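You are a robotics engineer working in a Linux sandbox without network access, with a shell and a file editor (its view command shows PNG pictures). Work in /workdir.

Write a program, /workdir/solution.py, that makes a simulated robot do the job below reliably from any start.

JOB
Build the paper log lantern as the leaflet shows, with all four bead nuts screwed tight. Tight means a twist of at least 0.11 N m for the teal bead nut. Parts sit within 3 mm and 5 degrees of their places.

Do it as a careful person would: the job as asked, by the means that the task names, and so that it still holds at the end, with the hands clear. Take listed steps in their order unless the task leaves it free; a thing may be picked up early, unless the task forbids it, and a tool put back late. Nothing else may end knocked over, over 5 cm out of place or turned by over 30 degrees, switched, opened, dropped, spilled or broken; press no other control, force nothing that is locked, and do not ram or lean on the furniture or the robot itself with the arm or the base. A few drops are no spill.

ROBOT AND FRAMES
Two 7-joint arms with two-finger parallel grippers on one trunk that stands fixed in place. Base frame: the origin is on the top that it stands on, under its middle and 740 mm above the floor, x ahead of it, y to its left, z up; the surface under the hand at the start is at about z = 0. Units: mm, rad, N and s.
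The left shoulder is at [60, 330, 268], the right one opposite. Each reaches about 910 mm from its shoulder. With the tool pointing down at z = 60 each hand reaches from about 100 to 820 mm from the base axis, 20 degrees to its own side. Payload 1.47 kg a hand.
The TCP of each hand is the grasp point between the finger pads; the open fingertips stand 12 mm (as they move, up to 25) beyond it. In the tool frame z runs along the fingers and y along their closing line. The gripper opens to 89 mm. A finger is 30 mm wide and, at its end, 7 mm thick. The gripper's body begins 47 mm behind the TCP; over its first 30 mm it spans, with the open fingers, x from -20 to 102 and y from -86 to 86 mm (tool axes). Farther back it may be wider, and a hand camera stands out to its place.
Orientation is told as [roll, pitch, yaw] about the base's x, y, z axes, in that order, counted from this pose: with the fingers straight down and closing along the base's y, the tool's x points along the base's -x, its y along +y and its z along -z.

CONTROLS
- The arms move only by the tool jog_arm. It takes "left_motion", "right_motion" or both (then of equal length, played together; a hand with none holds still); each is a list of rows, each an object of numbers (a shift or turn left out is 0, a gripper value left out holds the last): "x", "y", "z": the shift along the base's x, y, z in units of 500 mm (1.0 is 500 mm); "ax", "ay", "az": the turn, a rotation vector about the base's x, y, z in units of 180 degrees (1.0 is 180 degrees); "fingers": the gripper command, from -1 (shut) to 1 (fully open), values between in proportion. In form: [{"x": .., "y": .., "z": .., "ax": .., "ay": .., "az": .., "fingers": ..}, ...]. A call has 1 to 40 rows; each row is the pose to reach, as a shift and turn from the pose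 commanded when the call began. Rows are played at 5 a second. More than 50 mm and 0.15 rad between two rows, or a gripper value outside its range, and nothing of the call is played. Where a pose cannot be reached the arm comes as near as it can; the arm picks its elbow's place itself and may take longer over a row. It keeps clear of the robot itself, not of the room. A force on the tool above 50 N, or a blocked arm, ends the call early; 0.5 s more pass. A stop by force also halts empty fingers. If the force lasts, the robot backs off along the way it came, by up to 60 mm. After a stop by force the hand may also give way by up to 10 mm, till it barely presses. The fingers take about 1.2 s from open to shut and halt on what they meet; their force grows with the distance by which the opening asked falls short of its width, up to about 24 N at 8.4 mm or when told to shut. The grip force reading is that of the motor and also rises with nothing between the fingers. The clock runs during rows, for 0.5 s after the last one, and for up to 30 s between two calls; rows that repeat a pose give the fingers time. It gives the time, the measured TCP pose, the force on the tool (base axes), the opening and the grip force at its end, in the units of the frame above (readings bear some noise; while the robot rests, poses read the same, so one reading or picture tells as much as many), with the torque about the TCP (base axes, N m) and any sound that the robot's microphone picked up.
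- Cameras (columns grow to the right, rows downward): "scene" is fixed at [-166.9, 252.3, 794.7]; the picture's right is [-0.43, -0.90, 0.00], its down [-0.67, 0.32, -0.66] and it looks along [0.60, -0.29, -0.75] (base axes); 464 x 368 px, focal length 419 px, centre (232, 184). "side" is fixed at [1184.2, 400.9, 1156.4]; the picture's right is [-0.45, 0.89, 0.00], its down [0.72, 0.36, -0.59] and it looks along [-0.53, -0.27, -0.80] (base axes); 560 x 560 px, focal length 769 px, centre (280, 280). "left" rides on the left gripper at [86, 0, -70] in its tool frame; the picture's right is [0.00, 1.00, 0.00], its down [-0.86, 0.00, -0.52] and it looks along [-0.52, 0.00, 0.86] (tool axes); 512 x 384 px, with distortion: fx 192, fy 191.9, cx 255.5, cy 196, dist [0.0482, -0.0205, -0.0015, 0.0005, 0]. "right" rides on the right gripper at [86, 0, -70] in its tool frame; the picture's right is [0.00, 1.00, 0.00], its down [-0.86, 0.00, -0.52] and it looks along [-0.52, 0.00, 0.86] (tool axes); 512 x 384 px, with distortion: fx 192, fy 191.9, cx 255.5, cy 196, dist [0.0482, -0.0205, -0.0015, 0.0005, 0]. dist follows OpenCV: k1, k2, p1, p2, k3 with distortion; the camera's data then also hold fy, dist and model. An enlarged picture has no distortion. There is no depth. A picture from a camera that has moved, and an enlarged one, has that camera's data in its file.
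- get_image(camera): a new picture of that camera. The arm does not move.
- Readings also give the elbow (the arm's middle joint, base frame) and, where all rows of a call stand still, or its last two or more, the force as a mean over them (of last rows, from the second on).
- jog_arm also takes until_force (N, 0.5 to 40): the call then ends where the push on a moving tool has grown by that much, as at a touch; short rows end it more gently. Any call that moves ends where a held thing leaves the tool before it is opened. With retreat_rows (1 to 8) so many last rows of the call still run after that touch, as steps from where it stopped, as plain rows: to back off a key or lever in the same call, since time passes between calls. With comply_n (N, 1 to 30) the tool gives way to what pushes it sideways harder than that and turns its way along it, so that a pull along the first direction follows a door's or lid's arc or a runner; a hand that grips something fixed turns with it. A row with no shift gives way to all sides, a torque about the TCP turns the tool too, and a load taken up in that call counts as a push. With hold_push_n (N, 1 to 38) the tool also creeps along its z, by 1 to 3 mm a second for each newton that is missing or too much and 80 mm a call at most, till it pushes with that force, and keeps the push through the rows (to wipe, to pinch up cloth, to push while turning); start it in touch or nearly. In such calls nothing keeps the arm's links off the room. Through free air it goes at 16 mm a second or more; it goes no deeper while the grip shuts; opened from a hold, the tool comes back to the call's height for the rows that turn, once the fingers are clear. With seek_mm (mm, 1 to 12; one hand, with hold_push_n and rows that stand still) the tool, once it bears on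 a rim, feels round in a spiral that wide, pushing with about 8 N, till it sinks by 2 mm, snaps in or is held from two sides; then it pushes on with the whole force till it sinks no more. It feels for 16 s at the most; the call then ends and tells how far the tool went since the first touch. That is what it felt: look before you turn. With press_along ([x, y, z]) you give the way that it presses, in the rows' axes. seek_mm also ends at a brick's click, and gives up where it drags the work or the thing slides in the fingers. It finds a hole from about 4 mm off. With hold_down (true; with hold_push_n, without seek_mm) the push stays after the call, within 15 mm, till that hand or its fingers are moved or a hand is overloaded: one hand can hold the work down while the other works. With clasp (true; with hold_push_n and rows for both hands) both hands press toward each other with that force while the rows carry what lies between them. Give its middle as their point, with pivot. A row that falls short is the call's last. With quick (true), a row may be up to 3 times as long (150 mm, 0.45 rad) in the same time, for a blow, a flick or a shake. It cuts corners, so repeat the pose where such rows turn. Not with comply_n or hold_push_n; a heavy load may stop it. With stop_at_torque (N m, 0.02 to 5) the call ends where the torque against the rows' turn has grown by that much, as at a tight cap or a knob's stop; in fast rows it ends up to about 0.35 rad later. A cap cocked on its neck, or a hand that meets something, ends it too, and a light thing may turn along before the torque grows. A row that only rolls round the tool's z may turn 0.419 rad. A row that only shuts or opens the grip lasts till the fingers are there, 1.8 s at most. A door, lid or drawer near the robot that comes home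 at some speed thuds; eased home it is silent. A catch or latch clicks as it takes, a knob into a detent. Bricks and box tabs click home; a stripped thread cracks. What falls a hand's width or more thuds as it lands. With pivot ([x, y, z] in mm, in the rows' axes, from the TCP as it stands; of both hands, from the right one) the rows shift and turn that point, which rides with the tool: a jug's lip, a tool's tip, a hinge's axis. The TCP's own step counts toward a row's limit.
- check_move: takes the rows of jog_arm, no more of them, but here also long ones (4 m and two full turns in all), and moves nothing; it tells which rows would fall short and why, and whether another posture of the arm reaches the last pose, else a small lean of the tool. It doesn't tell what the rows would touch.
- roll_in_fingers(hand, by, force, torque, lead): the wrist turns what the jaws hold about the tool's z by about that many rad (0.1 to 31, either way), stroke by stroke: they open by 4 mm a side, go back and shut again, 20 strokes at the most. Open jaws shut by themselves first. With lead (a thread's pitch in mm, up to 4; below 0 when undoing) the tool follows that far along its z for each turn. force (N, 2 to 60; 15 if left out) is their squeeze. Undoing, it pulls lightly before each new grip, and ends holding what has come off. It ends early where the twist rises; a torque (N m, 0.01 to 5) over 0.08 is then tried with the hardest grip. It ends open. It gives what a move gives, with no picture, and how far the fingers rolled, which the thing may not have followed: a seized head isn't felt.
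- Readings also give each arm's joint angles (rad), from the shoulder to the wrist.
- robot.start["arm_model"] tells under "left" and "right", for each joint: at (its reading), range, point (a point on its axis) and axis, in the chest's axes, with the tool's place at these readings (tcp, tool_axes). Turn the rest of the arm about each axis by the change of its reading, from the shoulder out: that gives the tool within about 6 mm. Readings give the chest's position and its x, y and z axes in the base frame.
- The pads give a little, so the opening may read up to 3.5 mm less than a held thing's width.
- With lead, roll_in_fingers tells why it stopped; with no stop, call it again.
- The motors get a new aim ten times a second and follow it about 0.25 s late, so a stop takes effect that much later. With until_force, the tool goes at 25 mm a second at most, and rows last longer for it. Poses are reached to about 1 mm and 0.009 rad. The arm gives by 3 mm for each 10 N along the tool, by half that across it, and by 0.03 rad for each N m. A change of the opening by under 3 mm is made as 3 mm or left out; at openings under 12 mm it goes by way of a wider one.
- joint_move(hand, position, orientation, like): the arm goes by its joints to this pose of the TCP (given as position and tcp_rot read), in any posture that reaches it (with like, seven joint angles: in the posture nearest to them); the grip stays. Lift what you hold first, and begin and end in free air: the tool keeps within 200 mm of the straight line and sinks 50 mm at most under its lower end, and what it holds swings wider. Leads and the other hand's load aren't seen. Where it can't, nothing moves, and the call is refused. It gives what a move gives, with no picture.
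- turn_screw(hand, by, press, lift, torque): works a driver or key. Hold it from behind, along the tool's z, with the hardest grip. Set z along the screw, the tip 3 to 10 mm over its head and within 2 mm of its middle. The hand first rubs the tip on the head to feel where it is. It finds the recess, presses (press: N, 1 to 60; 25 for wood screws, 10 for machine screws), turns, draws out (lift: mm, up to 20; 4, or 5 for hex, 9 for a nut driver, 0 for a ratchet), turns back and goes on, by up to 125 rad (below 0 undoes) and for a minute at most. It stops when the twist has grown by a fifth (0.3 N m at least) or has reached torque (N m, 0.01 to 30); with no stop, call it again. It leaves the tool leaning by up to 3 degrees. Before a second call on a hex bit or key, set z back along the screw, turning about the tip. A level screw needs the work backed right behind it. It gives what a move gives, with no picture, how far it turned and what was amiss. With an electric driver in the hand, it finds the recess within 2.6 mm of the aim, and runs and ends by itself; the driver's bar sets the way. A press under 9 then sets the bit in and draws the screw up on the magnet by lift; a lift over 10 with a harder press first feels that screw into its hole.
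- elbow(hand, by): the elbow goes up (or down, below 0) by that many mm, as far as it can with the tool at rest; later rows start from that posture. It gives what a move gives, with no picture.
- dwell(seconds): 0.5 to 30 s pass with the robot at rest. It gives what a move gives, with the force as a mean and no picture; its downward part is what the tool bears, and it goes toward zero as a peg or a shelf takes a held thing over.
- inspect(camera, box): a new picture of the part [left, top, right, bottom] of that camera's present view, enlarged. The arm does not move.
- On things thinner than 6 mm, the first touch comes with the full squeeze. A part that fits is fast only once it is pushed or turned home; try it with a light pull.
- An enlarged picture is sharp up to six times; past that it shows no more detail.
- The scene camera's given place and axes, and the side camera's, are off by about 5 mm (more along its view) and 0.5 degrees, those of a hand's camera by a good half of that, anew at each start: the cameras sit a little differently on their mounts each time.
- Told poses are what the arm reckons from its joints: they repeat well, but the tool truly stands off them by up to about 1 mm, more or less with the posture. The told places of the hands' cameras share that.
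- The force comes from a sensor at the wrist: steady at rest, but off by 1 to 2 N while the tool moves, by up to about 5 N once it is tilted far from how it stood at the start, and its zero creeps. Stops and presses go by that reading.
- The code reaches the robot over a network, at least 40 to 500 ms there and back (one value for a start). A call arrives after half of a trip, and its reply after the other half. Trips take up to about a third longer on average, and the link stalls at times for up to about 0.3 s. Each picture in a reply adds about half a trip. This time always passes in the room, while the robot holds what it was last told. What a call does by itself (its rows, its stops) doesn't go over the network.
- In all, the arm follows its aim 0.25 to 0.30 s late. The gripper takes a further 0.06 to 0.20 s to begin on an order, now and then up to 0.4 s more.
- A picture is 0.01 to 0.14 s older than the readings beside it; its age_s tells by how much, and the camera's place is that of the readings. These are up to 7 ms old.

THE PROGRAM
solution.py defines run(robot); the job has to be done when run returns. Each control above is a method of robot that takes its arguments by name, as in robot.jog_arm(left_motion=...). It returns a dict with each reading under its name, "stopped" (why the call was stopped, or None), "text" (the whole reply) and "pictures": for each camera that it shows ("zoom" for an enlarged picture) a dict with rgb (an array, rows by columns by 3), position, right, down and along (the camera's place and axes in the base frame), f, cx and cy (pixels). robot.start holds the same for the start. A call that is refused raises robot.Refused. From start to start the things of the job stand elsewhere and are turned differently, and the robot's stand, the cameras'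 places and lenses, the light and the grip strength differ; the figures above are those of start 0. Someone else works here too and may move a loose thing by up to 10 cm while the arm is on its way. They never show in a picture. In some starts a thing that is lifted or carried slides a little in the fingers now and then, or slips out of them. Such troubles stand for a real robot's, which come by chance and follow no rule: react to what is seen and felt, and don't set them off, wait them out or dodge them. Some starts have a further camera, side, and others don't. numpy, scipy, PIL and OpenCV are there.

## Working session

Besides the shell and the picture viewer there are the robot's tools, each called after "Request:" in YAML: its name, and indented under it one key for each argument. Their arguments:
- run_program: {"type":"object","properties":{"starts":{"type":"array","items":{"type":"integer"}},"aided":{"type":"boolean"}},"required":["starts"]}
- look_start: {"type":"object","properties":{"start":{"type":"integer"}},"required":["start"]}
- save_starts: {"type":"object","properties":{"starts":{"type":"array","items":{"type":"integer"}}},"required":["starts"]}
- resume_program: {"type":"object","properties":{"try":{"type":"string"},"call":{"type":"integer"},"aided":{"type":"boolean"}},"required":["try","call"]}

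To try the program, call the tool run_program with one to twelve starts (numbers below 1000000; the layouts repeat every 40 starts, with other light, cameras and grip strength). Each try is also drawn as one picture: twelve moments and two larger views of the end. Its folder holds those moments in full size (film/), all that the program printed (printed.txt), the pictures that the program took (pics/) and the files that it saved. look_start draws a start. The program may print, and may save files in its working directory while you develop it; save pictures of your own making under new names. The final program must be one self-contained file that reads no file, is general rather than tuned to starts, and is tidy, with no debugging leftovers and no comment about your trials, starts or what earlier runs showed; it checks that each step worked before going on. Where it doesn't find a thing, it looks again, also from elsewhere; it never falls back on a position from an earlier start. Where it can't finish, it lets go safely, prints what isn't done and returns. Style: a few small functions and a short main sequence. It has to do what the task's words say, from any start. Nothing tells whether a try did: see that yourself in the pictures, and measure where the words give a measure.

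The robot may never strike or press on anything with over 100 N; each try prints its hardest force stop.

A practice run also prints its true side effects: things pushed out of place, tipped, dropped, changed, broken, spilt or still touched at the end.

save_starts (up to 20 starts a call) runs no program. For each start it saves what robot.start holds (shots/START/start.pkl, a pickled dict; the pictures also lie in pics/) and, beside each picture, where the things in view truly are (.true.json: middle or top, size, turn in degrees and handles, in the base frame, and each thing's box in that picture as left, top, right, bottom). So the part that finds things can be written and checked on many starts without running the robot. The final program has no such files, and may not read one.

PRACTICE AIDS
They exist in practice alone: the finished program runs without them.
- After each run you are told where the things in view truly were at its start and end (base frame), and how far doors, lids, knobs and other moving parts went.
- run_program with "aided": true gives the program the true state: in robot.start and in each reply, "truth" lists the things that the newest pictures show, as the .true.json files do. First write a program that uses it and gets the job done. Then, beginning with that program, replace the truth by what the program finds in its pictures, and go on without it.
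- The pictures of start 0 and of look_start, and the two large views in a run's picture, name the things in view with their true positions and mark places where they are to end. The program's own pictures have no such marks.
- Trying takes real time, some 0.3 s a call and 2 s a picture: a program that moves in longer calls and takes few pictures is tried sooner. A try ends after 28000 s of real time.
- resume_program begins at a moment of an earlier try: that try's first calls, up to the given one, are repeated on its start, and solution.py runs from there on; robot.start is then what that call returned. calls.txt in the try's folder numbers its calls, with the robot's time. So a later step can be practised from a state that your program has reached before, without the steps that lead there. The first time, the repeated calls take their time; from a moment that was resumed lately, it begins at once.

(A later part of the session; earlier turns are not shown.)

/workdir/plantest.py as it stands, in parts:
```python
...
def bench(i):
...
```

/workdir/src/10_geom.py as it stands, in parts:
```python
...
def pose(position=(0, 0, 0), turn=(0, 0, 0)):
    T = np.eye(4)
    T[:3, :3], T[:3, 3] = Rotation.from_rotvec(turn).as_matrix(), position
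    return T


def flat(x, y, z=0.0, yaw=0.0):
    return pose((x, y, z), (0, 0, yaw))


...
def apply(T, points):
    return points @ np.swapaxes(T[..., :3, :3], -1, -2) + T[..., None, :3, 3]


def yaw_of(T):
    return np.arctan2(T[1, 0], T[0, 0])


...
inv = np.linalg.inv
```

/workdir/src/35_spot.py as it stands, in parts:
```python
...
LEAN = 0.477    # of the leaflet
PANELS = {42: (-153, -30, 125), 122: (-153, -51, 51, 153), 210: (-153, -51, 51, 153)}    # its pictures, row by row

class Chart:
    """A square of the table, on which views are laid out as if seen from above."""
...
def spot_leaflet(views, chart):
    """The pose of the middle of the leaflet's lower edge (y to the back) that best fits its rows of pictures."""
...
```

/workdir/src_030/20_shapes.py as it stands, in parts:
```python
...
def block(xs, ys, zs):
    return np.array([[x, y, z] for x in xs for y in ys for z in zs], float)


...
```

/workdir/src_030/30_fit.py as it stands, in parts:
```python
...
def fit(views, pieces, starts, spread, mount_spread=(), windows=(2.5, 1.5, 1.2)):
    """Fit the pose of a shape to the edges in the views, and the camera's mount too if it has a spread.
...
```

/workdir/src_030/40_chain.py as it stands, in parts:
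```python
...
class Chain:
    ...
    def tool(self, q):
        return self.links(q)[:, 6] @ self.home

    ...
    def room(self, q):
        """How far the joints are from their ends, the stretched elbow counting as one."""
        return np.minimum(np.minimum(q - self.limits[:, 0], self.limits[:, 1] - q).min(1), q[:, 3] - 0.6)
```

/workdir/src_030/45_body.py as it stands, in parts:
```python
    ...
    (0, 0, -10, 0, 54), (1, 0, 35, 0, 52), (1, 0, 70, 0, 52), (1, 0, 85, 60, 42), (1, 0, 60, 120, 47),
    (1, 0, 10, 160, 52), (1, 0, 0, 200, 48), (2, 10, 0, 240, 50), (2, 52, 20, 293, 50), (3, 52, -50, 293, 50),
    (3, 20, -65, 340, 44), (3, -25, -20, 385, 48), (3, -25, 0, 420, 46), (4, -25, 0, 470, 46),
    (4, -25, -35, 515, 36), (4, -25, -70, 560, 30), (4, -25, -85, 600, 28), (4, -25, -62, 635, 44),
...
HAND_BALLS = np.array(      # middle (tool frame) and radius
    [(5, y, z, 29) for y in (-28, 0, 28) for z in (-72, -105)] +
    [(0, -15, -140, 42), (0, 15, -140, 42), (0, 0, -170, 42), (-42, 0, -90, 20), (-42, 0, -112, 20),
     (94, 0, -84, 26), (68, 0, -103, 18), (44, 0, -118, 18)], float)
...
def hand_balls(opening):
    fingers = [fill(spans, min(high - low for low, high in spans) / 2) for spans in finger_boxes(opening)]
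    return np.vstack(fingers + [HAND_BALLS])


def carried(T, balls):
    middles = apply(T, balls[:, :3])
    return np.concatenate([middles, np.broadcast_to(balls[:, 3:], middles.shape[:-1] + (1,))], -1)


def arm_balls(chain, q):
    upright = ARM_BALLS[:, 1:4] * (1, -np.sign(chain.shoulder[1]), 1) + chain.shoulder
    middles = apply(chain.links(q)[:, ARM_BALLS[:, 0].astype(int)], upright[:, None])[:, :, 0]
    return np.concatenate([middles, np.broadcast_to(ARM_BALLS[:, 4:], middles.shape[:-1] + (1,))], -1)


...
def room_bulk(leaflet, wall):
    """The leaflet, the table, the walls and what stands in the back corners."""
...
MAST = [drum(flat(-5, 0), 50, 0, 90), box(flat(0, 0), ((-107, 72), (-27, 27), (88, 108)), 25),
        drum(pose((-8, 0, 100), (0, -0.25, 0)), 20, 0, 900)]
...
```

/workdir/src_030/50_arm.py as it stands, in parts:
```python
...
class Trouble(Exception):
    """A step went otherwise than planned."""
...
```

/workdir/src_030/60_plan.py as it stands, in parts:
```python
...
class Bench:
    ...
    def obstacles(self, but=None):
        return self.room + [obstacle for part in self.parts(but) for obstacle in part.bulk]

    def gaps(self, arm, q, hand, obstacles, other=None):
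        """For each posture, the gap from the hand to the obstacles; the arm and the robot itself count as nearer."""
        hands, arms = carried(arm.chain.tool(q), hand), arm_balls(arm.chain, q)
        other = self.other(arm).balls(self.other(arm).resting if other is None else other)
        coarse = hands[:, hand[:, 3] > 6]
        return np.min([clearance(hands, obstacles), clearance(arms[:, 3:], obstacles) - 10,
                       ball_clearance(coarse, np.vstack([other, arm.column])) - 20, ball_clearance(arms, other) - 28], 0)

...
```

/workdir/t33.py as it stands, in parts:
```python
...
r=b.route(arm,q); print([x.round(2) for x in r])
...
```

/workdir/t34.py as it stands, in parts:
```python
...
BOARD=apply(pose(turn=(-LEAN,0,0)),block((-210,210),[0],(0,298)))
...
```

```bash
cd /workdir && cat src/80_work.py src/85_build.py
```

```text
# ---------------------------------------------------------------- handling parts

STEPS = [Part("light", flat(0, 0, PLATE)), Part("shade", flat(0, 0, PLATE))] + \
        [Part(("gold", "brown")[layer % 2], flat(0, 0, PLATE + layer * LOG, layer % 2 * np.pi / 2) @ flat(0, side))
         for layer in range(4) for side in (PITCH, -PITCH)] + \
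        [Part("frame", flat(0, 0, PLATE + 4 * LOG))] + \
        [Part("nut", flat(x, y, PLATE + 4 * LOG + FRAME)) for x, y in CORNERS]
SHADE_TOP = PLATE + 60
THREAD = 90.0   # the height of a nut's foot as its thread begins
HOVER = 190.0       # the tool's height while it waits over the base
CRAMPED = 260.0     # nearer to a shoulder than this, neither arm can work on the base
UPRIGHT = (0.0,)


def grips(arm, kind):
    return -3 < arm.opening - GRIPS[kind][0] < 4


def check_grip(arm):
    if not grips(arm, arm.held.kind):
        raise Trouble(f"the {NAMES[arm.held.kind]} is not in the fingers")


def pick(bench, arm, part, tilts):
    """Take a part from the table."""
    bench.rest(bench.other(arm))
    arm.fingers(open_width(part.kind))
    for looks in range(4):
        plan = bench.plan_grip(arm, part, tilts)
        if not plan:
            raise Trouble(f"the {NAMES[part.kind]} is out of this hand's reach")
        if looks and np.abs(plan[2] - arm.q).max() < 0.15:
            break
        bench.travel(arm, plan[2])
        part = glance(bench, arm, part)
    _, G, _, skew = plan
    arm.fingers(open_width(part.kind, skew))
    arm.move(backed(part.T @ G, 70))
    measure(bench, arm, part)
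    arm.move(backed(part.T @ G, 40))
    arm.move(part.T @ G, 4.0, until_force=5)
    arm.fingers(GRIPS[part.kind][0] - (4 if part.kind == "shade" else 10))
    if not grips(arm, part.kind):
        arm.fingers(open_width(part.kind, skew))
        raise Trouble(f"the fingers did not shut on the {NAMES[part.kind]}")
    bench.loose.remove(part)
    G = flat(G[0, 3], 0, arm.tool[2, 3] - (part.T @ G)[2, 3], -skew) @ shifted(G, x=-G[0, 3])
    arm.held = Part(part.kind, righted(part, G) if part.roll else inv(G) @ flat(0, 0, 0, yaw_of(G) * (part.kind not in OBLONG)))
    arm.move(backed(arm.aim, HIGH), 15.0)
    check_grip(arm)


def distances(places, arm):
    return np.linalg.norm(places[..., :2] - arm.chain.shoulder[:2], axis=-1)


def free_places(bench, arm, taker):
    """Clear places for a held part, ahead of the mast and in easy reach of both arms; the best first."""
    kind = arm.held.kind
    places = apply(bench.leaflet, block(np.arange(-450, 451, 25), np.arange(-530, -70, 25), [0]))
    others = MAST + [obstacle for part in bench.parts() for obstacle in part.bulk]
    balls = np.c_[places + (0, 0, 8), np.full(len(places), np.hypot(*FOOTPRINTS[kind][1:3]))]
    room = clearance(balls[:, None], others)
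    usable = (room > (-25 if kind in OBLONG else 10)) & (places[:, 0] > (220 if kind == "base" else 130))
    for each in bench.arms:
        usable &= distances(places, each) > (CRAMPED + 20 if kind == "base" else 180)
    strain = sum(np.maximum(0, np.abs(distances(places, each) - 450) - 110) for each in {arm, taker})
    scores = np.minimum(room, 45) - 0.2 * strain - 0.02 * np.linalg.norm(places - arm.tool[:3, 3], axis=1)
    return places[usable][np.argsort(-scores[usable])[:60]]


def plan_rest_place(bench, arm, takers):
    """A place for the held part, from which one of the takers can lift it with an upright hand; and a posture over it."""
    kind = arm.held.kind
    load = np.vstack([hand_balls(open_width(kind)), carried(arm.held.T, part_balls(kind) + (0, 0, 12, 10))])
    for taker in takers:
        for x, y, _ in free_places(bench, arm, taker):
            places = np.array([flat(x, y, 0, yaw) for yaw in np.arange(12) * np.pi / 6])
            plan = bench.choose(arm, places @ inv(arm.held.T), load, bench.obstacles())
            if plan and (kind == "base" or bench.plan_grip(taker, Part(kind, places[plan[1]]), UPRIGHT)):
                return Part(kind, places[plan[1]]), plan[2]
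    raise Trouble(f"there is no place to put the {NAMES[kind]} down")


def set_down(bench, arm, takers):
    part, q = plan_rest_place(bench, arm, takers)
    bench.travel(arm, q)
    check_grip(arm)
    goal = part.T @ inv(arm.held.T)
    arm.move(backed(goal, 40), 10.0, until_force=6)
    arm.jog(goal, 2.5, until_force=4)
    arm.fingers(open_width(part.kind))
    arm.held, part.trust = None, 1.0
    bench.loose.append(part)
    arm.move(backed(arm.aim, HIGH), 15.0)


def heights(step):
    """How high a part's foot is where it can first touch the lantern, and where it is let go.
    Logs slide the last of the way, since the fingers don't fit between them and the shade."""
    seat = step.T[2, 3]
    return {"light": (PLATE + 4, seat), "shade": (PLATE + 4, seat), "frame": (ROD_TOP, seat),
            "nut": (ROD_TOP, THREAD)}.get(step.kind, (ROD_TOP, SHADE_TOP + 1))


def plan_stroke(bench, arm, step):
    """The postures, in the order of tightening, of the widest clear turn of the hand round a nut."""
    q, found = arm.chain.postures(np.array([bench.base.T @ step.T @ flat(0, 0, 30, yaw) @ DOWN for yaw in (0, 3)]), 0.0)
    q = np.c_[np.tile(q[found.argmax(), :6], (25, 1)), np.linspace(-2.4, 2.4, 25) * arm.chain.signs[6]]
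    clear = found.any() & (bench.gaps(arm, q, HAND_BALLS, bench.obstacles()) > 2)
    runs = [np.append(clear[k:], False).argmin() for k in range(len(q))]
    return q[np.argmax(runs):][:max(runs)]


def plan_place(bench, arm, step):
    """The best way to bring a part to its place: score, the part's pose on the base, the posture to start from."""
    held = arm.held.T if arm.held else inv(grasps(step.kind, UPRIGHT)[0])
    yaws = np.arange(0, 6.2, np.pi if step.kind in OBLONG else np.pi / 12)
    if step.kind == "nut":
        stroke = plan_stroke(bench, arm, step)
        if len(stroke) < 9:
            return None
        yaws = [yaw_of(inv(bench.base.T) @ tool @ held) for tool in arm.chain.tool(stroke[:-5][:8])]
    places = np.array([shifted(step.T, z=heights(step)[1] - step.T[2, 3]) @ flat(0, 0, 0, yaw) for yaw in yaws])
    goals = bench.base.T @ places @ inv(held)
    found = bench.choose(arm, goals, hand_balls(GRIPS[step.kind][0] + 8), bench.obstacles(), rise=HOVER - goals[0, 2, 3])
    return found and (found[0], places[found[1]], found[2])


def able_arms(bench, step):
    arms = [arm for arm in bench.arms if plan_place(bench, arm, step)]
    if not arms:
        raise Trouble("no hand reaches the base")
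    return arms


def take(bench, parts, arms, tilts):
    """Pick up whichever of the parts one of the arms can grip best. Gives that arm; None if there is no grip."""
    plans = [(plan[0] + 2 * (not arm.rests), arm, part)
             for part in parts for arm in arms for plan in [bench.plan_grip(arm, part, tilts)] if plan]
    if not plans:
        return None
    _, arm, part = max(plans, key=lambda plan: plan[0])
    LOG_("FETCH", part.kind, arm.name, part.T[:2, 3], part.roll, len(tilts))
    pick(bench, arm, part, tilts)
    return arm


def neighbours(bench, parts):
    """The loose parts that lie close enough to these to be in the fingers' way."""
    bulks = [obstacle for part in parts for obstacle in part.bulk]
    return [other for other in bench.trusted() if other not in parts and
            clearance(carried(other.T @ other.lie, part_balls(other.kind)), bulks) < 25]


def fetch(bench, step):
    """Get a part for a step into a hand that can fit it.
    One that lies awkwardly, or else a neighbour that is in the way, is first put down elsewhere."""
    builders = able_arms(bench, step)
    for _ in range(4):
        parts = [part for part in bench.trusted() if part.kind == step.kind]
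        arm = take(bench, [part for part in parts if not part.roll], builders, UPRIGHT)
        if arm:
            return arm
        arm = take(bench, parts, bench.arms, TILTS) or take(bench, neighbours(bench, parts), bench.arms, TILTS)
        if not arm:
            break
        set_down(bench, arm, sorted(builders, key=lambda builder: builder is not arm))
    raise Trouble(f"no hand reaches a {NAMES[step.kind]}")


# ---------------------------------------------------------------- building

def hover(bench, arm, step):
    """Bring a hand over the place of a step. Gives the turn that the part is to have on the base."""
    plan = plan_place(bench, arm, step)
    if not plan:
        raise Trouble("the base is out of reach")
    bench.rest(bench.other(arm))
    bench.travel(arm, plan[2])
    return yaw_of(plan[1])


def overlook(bench, arm, step):
    """Measure the base from where the hand's camera sees the rods past the fingers and their load."""
    if step.kind != "nut":
        over = bench.base.T[:3, 3] - 45 * (step.kind == "frame" and bool(arm.held)) * arm.aim[:3, 0]
        arm.jog(shifted(arm.aim, *(over - arm.aim[:3, 3])[:2]))
    if not measure_base(bench, arm):
        raise Trouble("the base is not where it was seen")


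def height_of_load(arm):
    check_grip(arm)
    return (arm.tool @ arm.held.T)[2, 3]


def insert(bench, arm, step):
    """Bring the held part down into its seat or onto its rods, feeling for the way in if it bears on a rim."""
    entry, release = heights(step)
    seated = release + (3.0 if step.kind == "nut" else 1.8)

    def goal(z):
        return bench.base.T @ flat(*step.T[:2, 3], z, yaw) @ inv(arm.held.T)

    for _ in range(4):
        yaw = hover(bench, arm, step)
        check_grip(arm)
        overlook(bench, arm, step)
        measure_held(arm)
        arm.move(goal(height_of_load(arm)))
        arm.move(goal(ROD_TOP + 8), 12.0)
        above, weight = arm.aim, -arm.reading("contact_force")[2]
        if arm.jog(goal(entry + 4), 4.0, until_force=6):
            arm.jog(goal(release - 0.5), 1.2, until_force=4)
        LOG_("   seat", step.kind, round(height_of_load(arm) - release, 2))
        if abs(height_of_load(arm) - entry - 1) < 2.8:
            arm.jog(arm.aim, hold_push_n=4, seek_mm=3)
            arm.aim = arm.tool
            LOG_("   seek", round(height_of_load(arm) - release, 2), [v for k, v in arm.readings.items() if arm.name + " tool went" in k])
        if seated < height_of_load(arm) < entry - 1.8:
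            arm.jog(shifted(arm.aim, z=release - height_of_load(arm)), 1.2, until_force=10)
            LOG_("   push", round(height_of_load(arm) - release, 2))
        if height_of_load(arm) < seated:
            return
        below = arm.aim
        arm.move(shifted(below, z=above[2, 3] - below[2, 3]), 4.0)
        if -arm.reading("contact_force")[2] > weight + 1.5:     # the lantern hangs on the part, so it is in after all
            LOG_("   caught")
            return arm.move(shifted(below, z=1), 2.0)
        arm.move(shifted(arm.aim, z=HOVER - arm.aim[2, 3]), 8.0)
    bench.base.trust = 0.0
    raise Trouble(f"the {NAMES[step.kind]} does not go in")


def let_go(arm, kind, height=HOVER):
    """Open the fingers a little and lift them off the part."""
    arm.fingers(GRIPS[kind][0] + 8)
    arm.held = None
    arm.jog(shifted(arm.aim, z=height - arm.aim[2, 3]), 10.0)


def tighten(arm, idle):
    """Turn a seated nut on in short steps till it has twice borne a twist well over the one asked for.
    The hand bears down more and more, so that the lantern does not turn along."""
    twists = [0.0, 0.0]
    while len(twists) < 10 and np.mean(sorted(twists)[-2:]) < 0.175:
        arm.play(np.array([0, 0, -0.5]), arm.aim[:3, 2] * 0.12, 2)
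        twists.append(arm.reading("moment")[2] - idle)
    LOG_("   twists", round(idle, 2), arm.reading("contact_force")[2], np.round(twists[2:], 2).tolist())
    return np.mean(sorted(twists)[-2:]) > 0.14


def screw(bench, arm, step, nut):
    """Run a nut down its rod, stroke by stroke, and tighten it. The fingertips stay well over the frame."""
    first, last = plan_stroke(bench, arm, step)[[0, -1], 6] * arm.chain.signs[6]
    axis = np.r_[nut[:2, 3], step.T[2, 3] + 5 + tip_depth(GRIPS["nut"][0])]
    arm.roll(1.0)
    let_go(arm, "nut", arm.aim[2, 3] + 8)
    arm.aim, seated = arm.tool, False
    for _ in range(int(60 / (last - first)) + 3):
        arm.move(flat(*axis, yaw_of(arm.aim @ DOWN)) @ DOWN, 10.0)
        arm.roll(first - arm.spin)
        idle = arm.reading("moment")[2]
        arm.fingers(0)
        if not grips(arm, "nut"):
            break
        arm.jog(shifted(arm.aim, z=-2.5 if seated else -1))
        if seated and tighten(arm, idle):
            return
        if not seated:
            arm.roll(last - arm.spin, stop_at_torque=0.08)
        seated = not seated and bool(arm.readings["stopped"])
        LOG_("   turned", arm.spin - first, seated)
        arm.fingers(GRIPS["nut"][0] + 8)
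    raise Trouble("the bead nut does not come tight")


def sighting(bench, arm, step, least_share, rises=(0,)):
    """Where the hand's camera shows the part of a step in its place, or so much higher; None if it does not."""
    overlook(bench, arm, step)
    fits = []
    for rise in rises:
        part = Part(step.kind, shifted(bench.base.T @ step.T, z=rise))
        T, share = locate(close_view(arm, part, bench.parts()), part, 2.5)
        LOG_("   CONFIRM", step.kind, rise, round(share, 2), round(apart(T, part.T), 1))
        fits += [(share, T)] * int(share > least_share and apart(T, part.T) < 3.5)
    return max(fits, key=lambda fit: fit[0])[1] if fits else None


def press_home(bench, arm, step):
    """Feel for a log's top with shut fingers, which frees one that hangs on the rods. Tells whether it is down."""
    top = bench.base.T @ flat(*step.T[:2, 3] * 1.05, step.T[2, 3] + LOG + tip_depth(0))
    goal = flat(*top[:3, 3], yaw_of(arm.aim @ DOWN)) @ DOWN
    arm.fingers(0)
    arm.move(shifted(goal, z=arm.aim[2, 3] - goal[2, 3]))
    arm.jog(shifted(goal, z=-6), 4.0, until_force=10)
    high = arm.tool[2, 3] - goal[2, 3]
    LOG_("   pressed", high)
    arm.move(shifted(arm.aim, z=HOVER - arm.aim[2, 3]), 10.0)
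    return abs(high) < 3.5


def record(bench, arm, step):
    """Count a step as done. From then on its part belongs to the base."""
    bench.built.append(step)
    if step.kind == "light":
        bench.base.T = along_grain(close_view(arm, bench.base, bench.parts()), bench.base.T)


def add_part(bench, step):
    """Do one step of the leaflet. A part that is missed on the table may be in its place already."""
    place = None
    if step.kind in missing(bench):
        arm = able_arms(bench, step)[0]
        arm.fingers(open_width(step.kind))
        hover(bench, arm, step)
        place = sighting(bench, arm, step, 0.6, (0, 3, 6) if step.kind == "nut" else (0,))
    if place is None:
        if step.kind in missing(bench):
            survey(bench)
        arm = fetch(bench, step)
        insert(bench, arm, step)
        place = arm.tool @ arm.held.T
    if step.kind == "nut":
        screw(bench, arm, step, place)
    let_go(arm, step.kind)
    if sighting(bench, arm, step, 0.45) is None and not (step.kind in LOGS and press_home(bench, arm, step)):
        raise Trouble(f"the {NAMES[step.kind]} does not sit in its place")
    record(bench, arm, step)


# ---------------------------------------------------------------- getting ready, and going on after a trouble

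def find_room(bench):
    """Find the leaflet, which tells how the table and the walls stand, and from that where the arms can wait."""
    views = [wide_view(bench, camera) for camera in bench.cameras]
    bench.leaflet, score = spot_leaflet(views, Chart((350, 0), 700, 8))
    LOG_("leaflet", score)
    if score < 2:
        for arm in bench.arms:
            arm.roll(1.5 if arm.spin < 1.2 else -3.9)
        raise Trouble("the leaflet is not in view")
    for view in views:
        note(bench, view, whole_table(bench), 0.5)
    furnish(bench)


def furnish(bench):
    balls = carried(inv(bench.leaflet), np.vstack([arm.balls(arm.q) for arm in bench.arms]))
    bench.room = MAST + room_bulk(bench.leaflet, wall=max(210, (balls[:, 1] + balls[:, 3]).max() + 18))
    for arm in bench.arms:
        arm.resting = bench.rest_posture(arm)


def loose_base(bench):
    if missing(bench):
        survey(bench)
    bases = [part for part in bench.trusted() if part.kind == "base"]
    if not bases:
        raise Trouble("the base is nowhere to be seen")
    return max(bases, key=lambda part: part.trust)


def prepare(bench):
    """Find the parts, calibrate the hands' cameras and, if the base has no room round it, carry it off by a rod."""
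    base = loose_base(bench)
    for arm in bench.arms:
        if arm.mount is UNKNOWN:
            calibrate(bench, arm, base)
    arms = sorted(bench.arms, key=lambda arm: distances(base.T[:3, 3], arm))
    carriers = [arm for arm in arms if bench.plan_grip(arm, base, TILTS)]
    if distances(base.T[:3, 3], arms[0]) < CRAMPED and carriers:
        pick(bench, carriers[0], base, TILTS)
        set_down(bench, carriers[0], arms)
    bench.base = loose_base(bench)
    bench.loose = [part for part in bench.loose if part.kind != "base"]


def recover(bench):
    """Lift the hands, find the base again if it has moved, and put down what the hands still hold."""
    for arm in bench.arms:
        if arm.held and not grips(arm, arm.held.kind):
            arm.held = None
        if not arm.held and arm.reading("finger_force") > 4:
            arm.fingers(arm.opening + 8)
        if arm.aim[2, 3] < 170:
            arm.jog(backed(arm.aim, HOVER - arm.aim[2, 3]), 10.0)
    if bench.base and not bench.base.trust:
        find_base(bench)
    for arm in bench.arms:
        if arm.held:
            set_down(bench, arm, [arm, bench.other(arm)])


def withdraw(bench):
    for arm in bench.arms:
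        bench.rest(arm)


def attempt(bench, task, *arguments, after_trouble=False):
    """Try a task till it works, a few times at most. Tells whether it did."""
    for count in range(10):
        for arm in bench.arms if count % 5 == 0 else ():
            arm.shunned.clear()
        try:
            if after_trouble:
                recover(bench)
            task(bench, *arguments)
            return True
        except Trouble as trouble:
            print("trouble:", trouble)
            LOG_("TROUBLE", trouble)
            after_trouble = True
    return False


def run(robot):
    bench = Bench(robot)
    done = attempt(bench, find_room) and attempt(bench, prepare) and all(attempt(bench, add_part, step) for step in STEPS)
    attempt(bench, withdraw, after_trouble=not done)
    print("the lantern is built" if done else "not done: " + ", ".join(NAMES[s.kind] for s in STEPS[len(bench.built):]))
```

```bash
cd /workdir && cp -r src src_034 && cat t33.py t34.py t38.py t29.py && cat sim.py | head -120 && nproc
```

```text
from sim import *
s,th=load(76); f=Fake(s); b=f.b=Bench(f); f.get_image=lambda camera:s
find_room(b); print(b.leaflet[:2,3],np.degrees(yaw_of(b.leaflet)),L[36][:2,3],np.degrees(yaw_of(L[36])))
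for a in b.arms: b.readings.update(f.put(a,a.q)); a.aim=a.tool
b.rest(b.arms[0]); arm=b.arms[1]; q=arm.resting; chain=arm.chain
print('start',arm.q.round(2),arm.tool[:3,3].round(),'rest',q.round(2), chain.tool(q[None])[0][:3,3].round())
r=b.route(arm,q); print([x.round(2) for x in r])
for qq in np.linspace(arm.q,r[0],9):
    B=carried(inv(b.leaflet),np.vstack([arm_balls(chain,qq[None])[0],carried(chain.tool(qq[None])[0],HAND_BALLS)])); k=(B[:,1]+B[:,3]).argmax()
    print(chain.tool(qq[None])[0][:3,3].round(),k,B[k].round(),(B[k,1]+B[k,3]).round(), b.gaps(arm,qq[None],hand_balls(88),b.obstacles(),b.arms[0].q).round())
from sim import *
from multiprocessing import Pool
BOARD=apply(pose(turn=(-LEAN,0,0)),block((-210,210),[0],(0,298)))
def coarse(i):
    s,th=load(i); f=Fake(s); b=f.b=Bench(f); f.get_image=lambda camera:s
    views=[wide_view(b,c) for c in b.cameras]
    return i,(spot_leaflet(views,Chart((350,0),700,8))[0],views)
if __name__=='__main__':
    import os
    if not os.path.exists('coarse.pkl'):
        def enc(i):
            i,(T,vs)=coarse(i); return i,(T,[v.__dict__ for v in vs])
        globals()['enc']=enc
        pickle.dump(dict(Pool(2).map(enc,list(range(40))+list(range(160,200))+[76,79])),open('coarse.pkl','wb'))
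    C=pickle.load(open('coarse.pkl','rb')); R={}
    for i,(T0,ds) in C.items():
        views=[]
        for d in ds:
            v=View.__new__(View); v.__dict__=d; views.append(v)
        T,share=fit(views,[BOARD],[T0]*len(views),(15,15,.01,1e-4,1e-4,.1),windows=eval(sys.argv[1])); R[i]=T
        C[i]=(T0,share)
    fm=lambda T:f'{T[0,3]:6.0f}{T[1,3]:6.0f}{np.degrees(yaw_of(T))%360:7.1f}'
    for k in range(40):
        print(k,' | '.join(fm(C[i][0])+' ->'+fm(R[i]) for i in C if i%40==k))
    D=np.array([[*(inv(R[k])@R[k+160])[:2,3],np.degrees(yaw_of(inv(R[k])@R[k+160]))] for k in range(40)]); print(D.std(0),np.abs(D).max(0))
from sim import *
s,th=load(33); f=Fake(s); b=f.b=Bench(f); b.leaflet=L[33]; furnish(b)
b.base=Part('base',flat(451,522,0,np.radians(157))); b.built=STEPS[:14]
for a in b.arms: b.readings.update(f.put(a,a.resting)); a.aim=a.tool
print(b.arms[0].chain.limits[6])
for yaw in range(0,360,15):
    p=Part('nut',flat(480,340,0,np.radians(yaw)),1.57); b.loose=[p]
    print(yaw,[(lambda r:r and (round(float(r[0]),1),round(float(r[2][6]),1),r[3]))(b.plan_grip(a,p,TILTS)) for a in b.arms],end='; ')
from sim import *
import sim
from multiprocessing import Pool
def one(i):
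    s,th=load(i); f=Fake(s); b=f.b=Bench(f); f.get_image=lambda camera:s; t0=time.time()
    sc=[]; g['LOG_']=lambda *a: (sc.append(a[1]) if a[0]=='leaflet' else log.append(a) if a[0] in('FETCH','TROUBLE') else None)
    try: find_room(b)
    except Trouble as e: return f'{i} {e} {sc}'
    d=inv(L[i%40])@b.leaflet
    ph=[(p.kind,round(float(p.trust),1),(inv(b.leaflet)@p.T)[:2,3].round().tolist()) for p in b.loose if min([np.linalg.norm(p.T[:2,3]-t['centre'][:2]) for t in th if KIND[t['name']]==p.kind],default=99)>=30]
    out=f'{i} leaf {sc[0]:.1f} {d[:2,3].round()} {np.degrees(yaw_of(d)):.0f} ph {ph} trusted {len(b.trusted())}'
    L[i]=b.leaflet
    b,ok,old,miss=simulate(i)
    seq=''.join((a[2][0].upper() if a[4]>1 else a[2][0]) for a in log if a[0]=='FETCH')
    return out+f" {'OK' if ok else 'FAIL at %d'%len(b.built)} {seq} {miss} {sorted({str(a[1:]) for a in log if a[0]!='FETCH'})[:3]} {time.time()-t0:.0f}s"
if __name__=='__main__':
    for r in Pool(2).imap(one,eval(sys.argv[1])): print(r,flush=True)
from tools import *; from dbg import *
import time,sys
g=src(); L=pickle.load(open('leaf.pkl','rb'))
log=[]
g.update(LOG_=lambda *a: log.append(a) if a[0] in('FETCH','TROUBLE') else None, TRACE=lambda *a:None, SHOW=lambda *a:None, OFFSET=np.zeros(2))
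g.update(glance=lambda b,a,p:p, measure=lambda *a:None, measure_base=lambda *a:True, measure_held=lambda *a:None, calibrate=lambda *a:None,
  grips=lambda *a:True, tighten=lambda *a:True, along_grain=lambda v,T:T, close_view=lambda *a:None, locate=lambda v,p,r=0:(p.T,1.), survey=lambda b:None, print=lambda *a:None)
globals().update({k:v for k,v in g.items() if k not in('print','__builtins__')})
class Fake:
    class Refused(Exception): pass
    def __init__(s,start): s.start=start; s.calls=0; s.worst=(99,); s.r={}
    def put(s,arm,q,check=True):
        T=arm.chain.tool(q[None])[0]; n=arm.name
        return {n+'_joint angles':q,n+'_position':T[:3,3],n+'_tcp_rot':Rotation.from_matrix((T@DOWN)[:3,:3]).as_euler('xyz'),'stopped':None,'text':'',n+'_moment':np.zeros(3)}
    def joint_move(s,hand,like,**k):
        s.calls+=1; return s.put(s.b.arms[hand=='right'],np.array(like))
    def jog_arm(s,left_motion=None,right_motion=None,**k):
        s.calls+=1
        arm=s.b.arms[left_motion is None]; rows=left_motion or right_motion; q=arm.q[None]; T0=arm.tool; out={}
        for r in rows[::4]+rows[-1:]:
            T=pose(T0[:3,3]+500*np.array([r[c] for c in 'xyz']),np.pi*np.array([r['a'+c] for c in 'xyz'])); T[:3,:3]=T[:3,:3]@T0[:3,:3]
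            q2,ok=arm.chain.solve(T[None],q,12)
            if not ok[0] or arm.chain.room(q2)[0]<-0.05: log.append(('IKFAIL',arm.name,T[:3,3].round(),q2.round(1))); break
            q=q2
        if 'fingers' in rows[0]: out[arm.name+'_grip_width']=max((rows[0]['fingers']+1)*44.35,0)
        out.update(s.put(arm,q[0]))
        if 'stop_at_torque' in k: out['stopped']='torque'
        return out
def simulate(i,jitter=0):
    s,th=load(i); f=Fake(s); b=f.b=Bench(f); b.leaflet=L[i]; log.clear(); rng=np.random.default_rng(i+jitter)
    for t in th:
        p=Part(KIND[t['name']],flat(*t['centre'][:2],0,np.radians(t['yaw']))); b.loose.append(p); p.trust=1
    furnish(b)
    for a in b.arms: b.readings.update(f.put(a,a.q)); a.aim=a.tool
    miss=missing(b); n=len(th)
    steps=[x for k,x in enumerate(STEPS)]
    g["missing"]=lambda b:[]; g["sighting"]=lambda b,a,st,*r: None if r[0]>0.5 else b.base.T@st.T
    old=[p for p in b.loose if p.kind=='base'][0].T
    attempt(b,withdraw); ok=attempt(b,prepare)
    for st in STEPS:
        if not ok: break
        if not any(p.kind==st.kind for p in b.loose): b.built.append(st); continue
        ok=attempt(b,add_part,st)
    return b,ok,old,miss
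if __name__=='__main__':
  for i in eval(sys.argv[1]):
    t0=time.time(); b,ok,old,miss=simulate(i)
    seq=''.join((a[2][0].upper() if a[4]>1 else a[2][0]) for a in log if a[0]=='FETCH')
    print(i,'OK' if ok else 'FAIL at %d'%len(b.built),seq,'base',old[:2,3].round(),b.base and apart(old,b.base.T)>5 and b.base.T[:2,3].round(),miss,b.robot.calls,round(time.time()-t0),sorted({str(a[1:]) for a in log if a[0]!='FETCH'})[:4],flush=True)
2
```

```bash
cd /workdir && cat trace.py build.sh sm.py
```

```text
import os
def LOG_(*a):
    with open("trace.txt", "a") as f:
        print(*a, file=f)


def TRACE(arm, control, arguments, reply):
    n = arm.name
    rows = arguments.get(n + "_motion")
    what = f"{len(rows)} rows to {np.round([rows[-1].get(k, 0) * 500 for k in 'xyz'], 1)} f={rows[-1].get('fingers')}" if rows else ""
    opts = {k: v for k, v in arguments.items() if not k.endswith("_motion") and k not in ("hand", "like", "position", "orientation")}
    extra = {k: v for k, v in reply.items() if not k.startswith(("left_", "right_", "chest", "time_s", "stopped", "text", "pict", "truth", "left joints", "right joints"))}
    LOG_(f"  [{reply.get('time_s')}] {n[0]} {control} {what} {opts or ''} -> {reply.get('stopped') or ''} p={reply.get(n + '_position')} r={reply.get(n + '_tcp_rot')} F={reply.get(n + '_contact_force')} M={reply.get(n + '_moment')} w={reply.get(n + '_grip_width')}/{reply.get(n + '_finger_force')} {extra or ''}")


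SHOWN = [0]
def SHOW(tag, view, part, T, share):
    if part.roll and share < 0.6:
        return
    SHOWN[0] += 1
    d = inv(part.T) @ T
    LOG_(f"  #{SHOWN[0]} {tag} {part.kind}{part.roll or ''} share={share:.2f} at {T[:3, 3].round(1)} yaw={np.degrees(yaw_of(T)):.1f} moved {d[:3, 3].round(2)} {np.degrees(Rotation.from_matrix(d[:3, :3]).as_rotvec()).round(1)}")
    im = view.rgb.copy()
    for u in edge_profiles(view, part.pieces, T, 1.)[2]:
        cv2.circle(im, tuple(int(v) for v in u.round()), 1, (255, 0, 255), -1)
    os.makedirs("fits", exist_ok=True)
    import pickle
    pickle.dump(dict(tag=tag, kind=part.kind, T0=part.T, T=T, share=share, pieces=part.pieces, view={**view.__dict__, "rgb": cv2.imencode(".jpg", view.rgb[..., ::-1], [1, 97])[1]}), open(f"fits/{SHOWN[0]:03d}.pkl", "wb"))
    cv2.imwrite(f"fits/{SHOWN[0]:03d}_{tag}_{part.kind}.jpg", im[..., ::-1])


_recover = recover
def recover(bench):
    for arm in bench.arms:
        if arm.aim[2, 3] < 400:
            truth = bench.robot.get_image(camera=arm.name).get("truth")
            if truth:
                LOG_("   TRUTH", [(t["name"][-9:], t.get("centre"), t.get("yaw"), t.get("tilt")) for t in truth if t.get("tilt") or np.hypot(*(t.get("centre", [0, 0])[:2] - arm.aim[:2, 3])) < 200])
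    _recover(bench)
#!/bin/bash
# development build: sources + tracing + an optional experiment that overrides run
cd /workdir; cat src/*.py trace.py $1 > solution.py; python -m py_compile solution.py
import sys,glob,re
for d in sorted(glob.glob(f'runs/{sys.argv[1]}*')):
    out=''
    for l in open(d+'/trace.txt'):
        w=l.split()
        if l.startswith('  ['): t=w[0]; continue
        if not w: continue
        if w[0]=='FETCH': out+=f" {w[1][:2].upper()}{w[2][0]}{'*' if w[-1]!='1' else ''}{'' if w[-2]=='0.0' else '~'+w[-2][:5]}"
        elif w[0]=='seat': out+='' if float(w[2])<1.8 else f"s{float(w[2]):.0f}"
        elif w[0] in('seek','push','pressed'): out+=f"{w[0]}{float(w[1]):.0f}"
        elif w[0]=='slid' and float(w[2])>float(w[1])+.15: out+='(slid '+' '.join(w[1:])+')'
        elif w[0]=='CONFIRM' and (float(w[3])<.65 or float(w[4])>2): out+=f"(c{w[3]},{w[4]})"
        elif w[0]=='twists': out+='t'+l.split(',')[-1].strip(' ]\n')
        elif w[0]=='TROUBLE': out+=f" <<{t} {' '.join(w[1:])[:95]}>>"
        elif w[0]=='calibration': out+=f" cal{float(w[3]):.2f}"
        elif w[0] in('grain','leaflet'): out+=f" {w[0][0]}{float(w[1]):.1f}"
        elif w[0]=='hole' and float(w[1])<.62: out+=f"(h{float(w[1]):.2f})"
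        elif w[0]=='NOTE': out+=f" <{' '.join(w[1:])}>"
    print(d[5:],t,out,'\n')
```

```bash
cd /workdir && python - <<'E'
import re
p='src/85_build.py'; s=open(p).read()
s=s.replace('''    bench.leaflet, score = spot_leaflet(views, Chart((350, 0), 700, 8))
''','''    T, score = spot_leaflet(views, Chart((350, 0), 700, 8))
''')
s=s.replace('''        raise Trouble("the leaflet is not in view")
    for view''','''        raise Trouble("the leaflet is not in view")
    T = fit(views, [BOARD], [T] * len(views), (15, 15, 0.01, 1e-4, 1e-4, 0.1), windows=(20, 14, 10, 7, 5))[0]
    bench.leaflet = flat(T[0, 3], T[1, 3], 0, yaw_of(T))
    for view''')
s=s.replace('''    balls = carried(inv(bench.leaflet), np.vstack([arm.balls(arm.q) for arm in bench.arms]))
    bench.room = MAST + room_bulk(bench.leaflet, wall=max(210, (balls[:, 1] + balls[:, 3]).max() + 18))''','''    """Set out the obstacles that stay. The wall leaves the shoulders room to turn, and is behind the arms as they stand."""
    balls = carried(inv(bench.leaflet), np.vstack([np.vstack([arm.balls(arm.q), np.r_[arm.chain.shoulder, 118]])
                                                   for arm in bench.arms]))
    bench.room = MAST + room_bulk(bench.leaflet, wall=max(185, (balls[:, 1] + balls[:, 3]).max() + 18))''')
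open(p,'w').write(s)
p='src/35_spot.py'; s=open(p).read()
s=s.replace('''PANELS = {''','''BOARD = apply(pose(turn=(-LEAN, 0, 0)), block((-210, 210), [0], (0, 298)))
PANELS = {''')
open(p,'w').write(s)
p='src/45_body.py'; s=open(p).read()
s=s.replace("(3, 52, -50, 293, 50)","(3, 52, -55, 293, 50)").replace("(3, 20, -65, 340, 44)","(3, 20, -70, 340, 46)")
open(p,'w').write(s)
E
python t33.py; python t34.py '(20,14,10,7,5)' | head -50
```

```text
[ 460.7827554  -268.88449599] -177.33565973633654 [ 466. -260.] 180.0
start [ 0.84 -0.36 -0.21  2.14 -0.08  1.36 -2.48] [ 373. -120.  316.] rest [ 0.   -0.67 -0.    2.06 -0.    1.75  0.  ] [ 320. -330.  420.]
[array([ 0.85, -0.24, -0.21,  1.6 , -0.05,  1.78, -2.5 ]), array([ 0.  , -0.67, -0.  ,  2.06, -0.  ,  1.75,  0.  ])]
[ 373. -120.  316.] 9 [403. 135. 557.  50.] 185.0 [8.]
[ 376. -119.  336.] 9 [400. 132. 558.  50.] 182.0 [11.]
[ 378. -118.  355.] 9 [397. 129. 559.  50.] 179.0 [14.]
[ 379. -117.  375.] 9 [394. 126. 559.  50.] 176.0 [17.]
[ 380. -117.  394.] 9 [391. 123. 560.  50.] 173.0 [20.]
[ 379. -117.  412.] 9 [388. 120. 561.  50.] 170.0 [23.]
[ 378. -118.  431.] 9 [385. 117. 561.  50.] 167.0 [26.]
[ 376. -119.  449.] 9 [382. 114. 562.  50.] 164.0 [29.]
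[ 373. -120.  466.] 9 [379. 111. 562.  50.] 161.0 [32.]
0    466  -268  180.0 ->   463  -269  180.3 |    466  -268  180.0 ->   465  -270  181.5
1    522   204  270.0 ->   531   201  270.8 |    530   204  270.0 ->   532   200  271.3
2    506   -52  315.0 ->   503   -58  316.0 |    506   -52  315.0 ->   505   -51  316.1
3    418  -244  180.0 ->   424  -247  181.6 |    418  -252  180.0 ->   419  -246  181.8
4    426  -228  185.0 ->   419  -233  184.1 |    426  -228  185.0 ->   430  -227  183.8
5    514    44  220.0 ->   515    49  221.7 |    514    36  225.0 ->   515    41  221.2
6    530  -252  180.0 ->   526  -255  180.1 |    530  -252  180.0 ->   528  -255  180.4
7    498    52  225.0 ->   500    53  224.4 |    498    52  225.0 ->   501    52  223.9
8    570  -116  270.0 ->   569  -116  269.0 |    570  -116  270.0 ->   571  -115  268.8
9    506    52  225.0 ->   504    51  226.1 |    506    60  225.0 ->   505    56  226.6
10    442  -268  180.0 ->   441  -269  181.4 |    442  -268  180.0 ->   443  -273  180.9
11    514   -92  270.0 ->   514   -89  269.7 |    522   -92  270.0 ->   518   -93  269.2
12    410  -276  180.0 ->   410  -275  181.7 |    402  -276  185.0 ->   407  -273  182.3
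13    442  -276  180.0 ->   441  -277  180.3 |    442  -268  180.0 ->   438  -274  180.0
14    466  -260  180.0 ->   467  -265  179.0 |    466  -260  180.0 ->   472  -263  178.6
15    450  -268  180.0 ->   446  -270  181.6 |    442  -268  180.0 ->   443  -263  181.3
16    442  -268  185.0 ->   448  -262  183.1 |    450  -268  185.0 ->   453  -261  183.1
17    410  -268  180.0 ->   415  -268  181.3 |    418  -276  180.0 ->   417  -275  181.2
18    530    92  225.0 ->   528    97  224.5 |    530   100  225.0 ->   531   105  222.7
19    458  -244  180.0 ->   455  -248  181.6 |    458  -260  180.0 ->   462  -254  180.6
20    442  -260  180.0 ->   435  -266  178.9 |    442  -260  180.0 ->   439  -265  177.9
21    506    -4  225.0 ->   504    -5  225.1 |    506    -4  225.0 ->   505    -4  225.9
22    490  -260  180.0 ->   492  -260  180.5 |    498  -260  180.0 ->   501  -259  180.8
23    546   236  275.0 ->   547   237  273.2 |    546   228  275.0 ->   546   231  273.2
24    450  -260  180.0 ->   449  -262  180.1 |    458  -260  180.0 ->   459  -260  178.6
25    450  -260  180.0 ->   453  -264  179.8 |    450  -260  180.0 ->   449  -260  179.8
26    538   220  270.0 ->   537   222  267.7 |    538   212  270.0 ->   538   218  269.8
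27    434  -260  180.0 ->   437  -260  177.5 |    434  -260  180.0 ->   434  -263  178.2
28    498  -260  180.0 ->   502  -261  176.5 |    506  -260  180.0 ->   510  -263  176.1
29    522  -268  180.0 ->   518  -266  178.9 |    522  -268  180.0 ->   526  -267  177.6
30    378  -236  180.0 ->   382  -239  177.6 |    394  -236  180.0 ->   397  -237  177.2
31    554   -52  270.0 ->   557   -51  270.1 |    562   -52  270.0 ->   560   -50  269.7
32    482  -260  180.0 ->   479  -265  180.0 |    466  -268  180.0 ->   471  -266  179.5
33    530    92  225.0 ->   530    89  225.6 |    522    84  225.0 ->   527    81  225.7
34    450  -268  180.0 ->   452  -266  177.3 |    442  -260  180.0 ->   444  -259  177.3
35    450  -260  180.0 ->   451  -260  179.7 |    450  -252  180.0 ->   450  -255  178.5
36    466  -260  180.0 ->   466  -260  181.5 |    466  -276  185.0 ->   469  -273  182.9 |    458  -276  185.0 ->   461  -269  182.7
37    554   156  270.0 ->   553   160  268.9 |    554   156  270.0 ->   556   157  269.1
38    466   -28  315.0 ->   467   -33  315.6 |    458   -28  315.0 ->   459   -27  314.9
39    426  -260  180.0 ->   428  -261  178.5 |    434  -260  180.0 ->   435  -261  178.4 |    434  -252  180.0 ->   435  -259  178.9
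[5.75798898 3.96273441 0.75914185] [14.90354486 12.82250052  2.13539328]
```

```bash
cd /workdir && cat >> t33.py <<'E'
print('wall',[-(o[0][1,3]) for o in b.room[6:7]], [o[1] for o in b.room[6:7]])
for a0,a1 in zip(r,r[1:]):
  for qq in np.linspace(a0,a1,9):
    B=carried(inv(b.leaflet),np.vstack([arm_balls(chain,qq[None])[0],carried(chain.tool(qq[None])[0],HAND_BALLS)])); k=(B[:,1]+B[:,3]).argmax()
    print(chain.tool(qq[None])[0][:3,3].round(),k,B[k].round(),(B[k,1]+B[k,3]).round(), b.gaps(arm,qq[None],hand_balls(88),b.obstacles(),b.arms[0].q).round())
E
python t33.py | tail -11; ls runs | grep -E 'start76' ; sed -n 1,12p runs/034_start76/trace.txt | cut -c1-250; grep -n -i -E 'side eff|lean|wall' runs/034_start76/*.txt | cut -c1-250 | head
```

```text
[ 373. -120.  466.] 9 [379. 111. 562.  50.] 161.0 [32.]
wall [np.float64(1391.2893622204738)] [array([2000.        ,  898.72384197, 1000.        ])]
[ 373. -120.  466.] 9 [379. 111. 562.  50.] 161.0 [32.]
[ 375. -153.  463.] 9 [398. 121. 561.  50.] 171.0 [22.]
[ 374. -184.  459.] 9 [418. 128. 558.  50.] 178.0 [15.]
[ 370. -213.  455.] 9 [440. 131. 556.  50.] 181.0 [11.]
[ 363. -241.  450.] 10 [419. 136. 592.  46.] 182.0 [11.]
[ 355. -266.  444.] 10 [442. 134. 587.  46.] 180.0 [12.]
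[ 344. -290.  437.] 10 [464. 129. 583.  46.] 175.0 [17.]
[ 333. -311.  429.] 10 [486. 120. 577.  46.] 166.0 [26.]
[ 320. -330.  420.] 16 [258. 134. 661.  28.] 162.0 [30.]
034_start76
036_start76
037_start76
leaflet 6.984651446342468
  [22.9] l joint_move   ->  p=[425.4, 492.2, 331.1] r=[-0.009, -0.004, 1.728] F=[-0.1, -0.1, 0.1] M=[0.01, -0.01, 0.01] w=88.9/0.0 
  [25.0] l joint_move   ->  p=[195.5, 698.2, 378.2] r=[-0.009, 0.007, -2.836] F=[0.1, 0.2, 0.0] M=[-0.02, 0.02, 0.01] w=88.9/0.1 
  [27.8] l joint_move   ->  p=[-98.2, 675.6, 419.9] r=[-0.002, 0.001, -1.143] F=[0.3, 0.2, 0.0] M=[-0.03, 0.05, 0.0] w=88.9/0.0 
  [30.7] r joint_move   -> stopped (right hand): the arm was blocked; the commanded pose is now the measured one p=[380.3, -159.2, 331.9] r=[0.005, 0.007, -0.461] F=[0.2, -0.2, -0.1] M=[0.04, 0.04, 0.0] w=88.9/0.0 {'the right forearm leant on somethi
TROUBLE the arm did not get to its place (stopped (right hand): the arm was blocked; the commanded pose is now the measured one)
   TRUTH [('ard shade', [379.0, -182.0, 30.0], -61.0, 0), ('paper log', [272.0, -64.0, 8.0], 7.0, 0), ('top frame', [458.0, -52.0, 30.0], -172.0, 0), (' bead nut', [537.0, -158.0, 11.0], 98.0, 0)]
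  [34.9] r joint_move   ->  p=[318.2, -356.2, 420.3] r=[-0.002, 0.005, 3.04] F=[0.3, 0.1, -0.1] M=[0.0, 0.04, -0.01] w=88.9/0.1 {'hardest press of base, trunk or arm so far': '41 N', 'stops so far': 1}
  [54.9] l joint_move   ->  p=[236.3, 720.2, 427.6] r=[-0.005, 0.005, -1.191] F=[-0.4, 0.0, 0.1] M=[-0.01, -0.06, 0.0] w=88.9/0.0 {'hardest press of base, trunk or arm so far': '41 N', 'stops so far': 1}
  [57.6] l joint_move   ->  p=[512.5, 472.3, 428.4] r=[0.003, 0.008, -1.231] F=[0.3, -0.1, 0.3] M=[0.02, 0.04, 0.01] w=88.9/0.1 {'hardest press of base, trunk or arm so far': '41 N', 'stops so far': 1}
  [60.3] l joint_move   ->  p=[505.8, 63.2, 420.0] r=[0.0, -0.002, -1.279] F=[0.1, 0.0, 0.0] M=[0.0, 0.01, 0.0] w=88.9/0.1 {'hardest press of base, trunk or arm so far': '41 N', 'stops so far': 1}
  [72.2] l joint_move   ->  p=[459.6, 127.5, 164.8] r=[0.002, 0.003, 0.133] F=[0.0, 0.0, 0.4] M=[0.01, 0.01, 0.01] w=88.9/0.1 {'hardest press of base, trunk or arm so far': '41 N', 'stops so far': 1}
runs/034_start76/trace.txt:5:  [30.7] r joint_move   -> stopped (right hand): the arm was blocked; the commanded pose is now the measured one p=[380.3, -159.2, 331.9] r=[0.005, 0.007, -0.461] F=[0.2, -0.2, -0.1] M=[0.04, 0.04, 0.0] w=88.9/0.0 {'the r
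```

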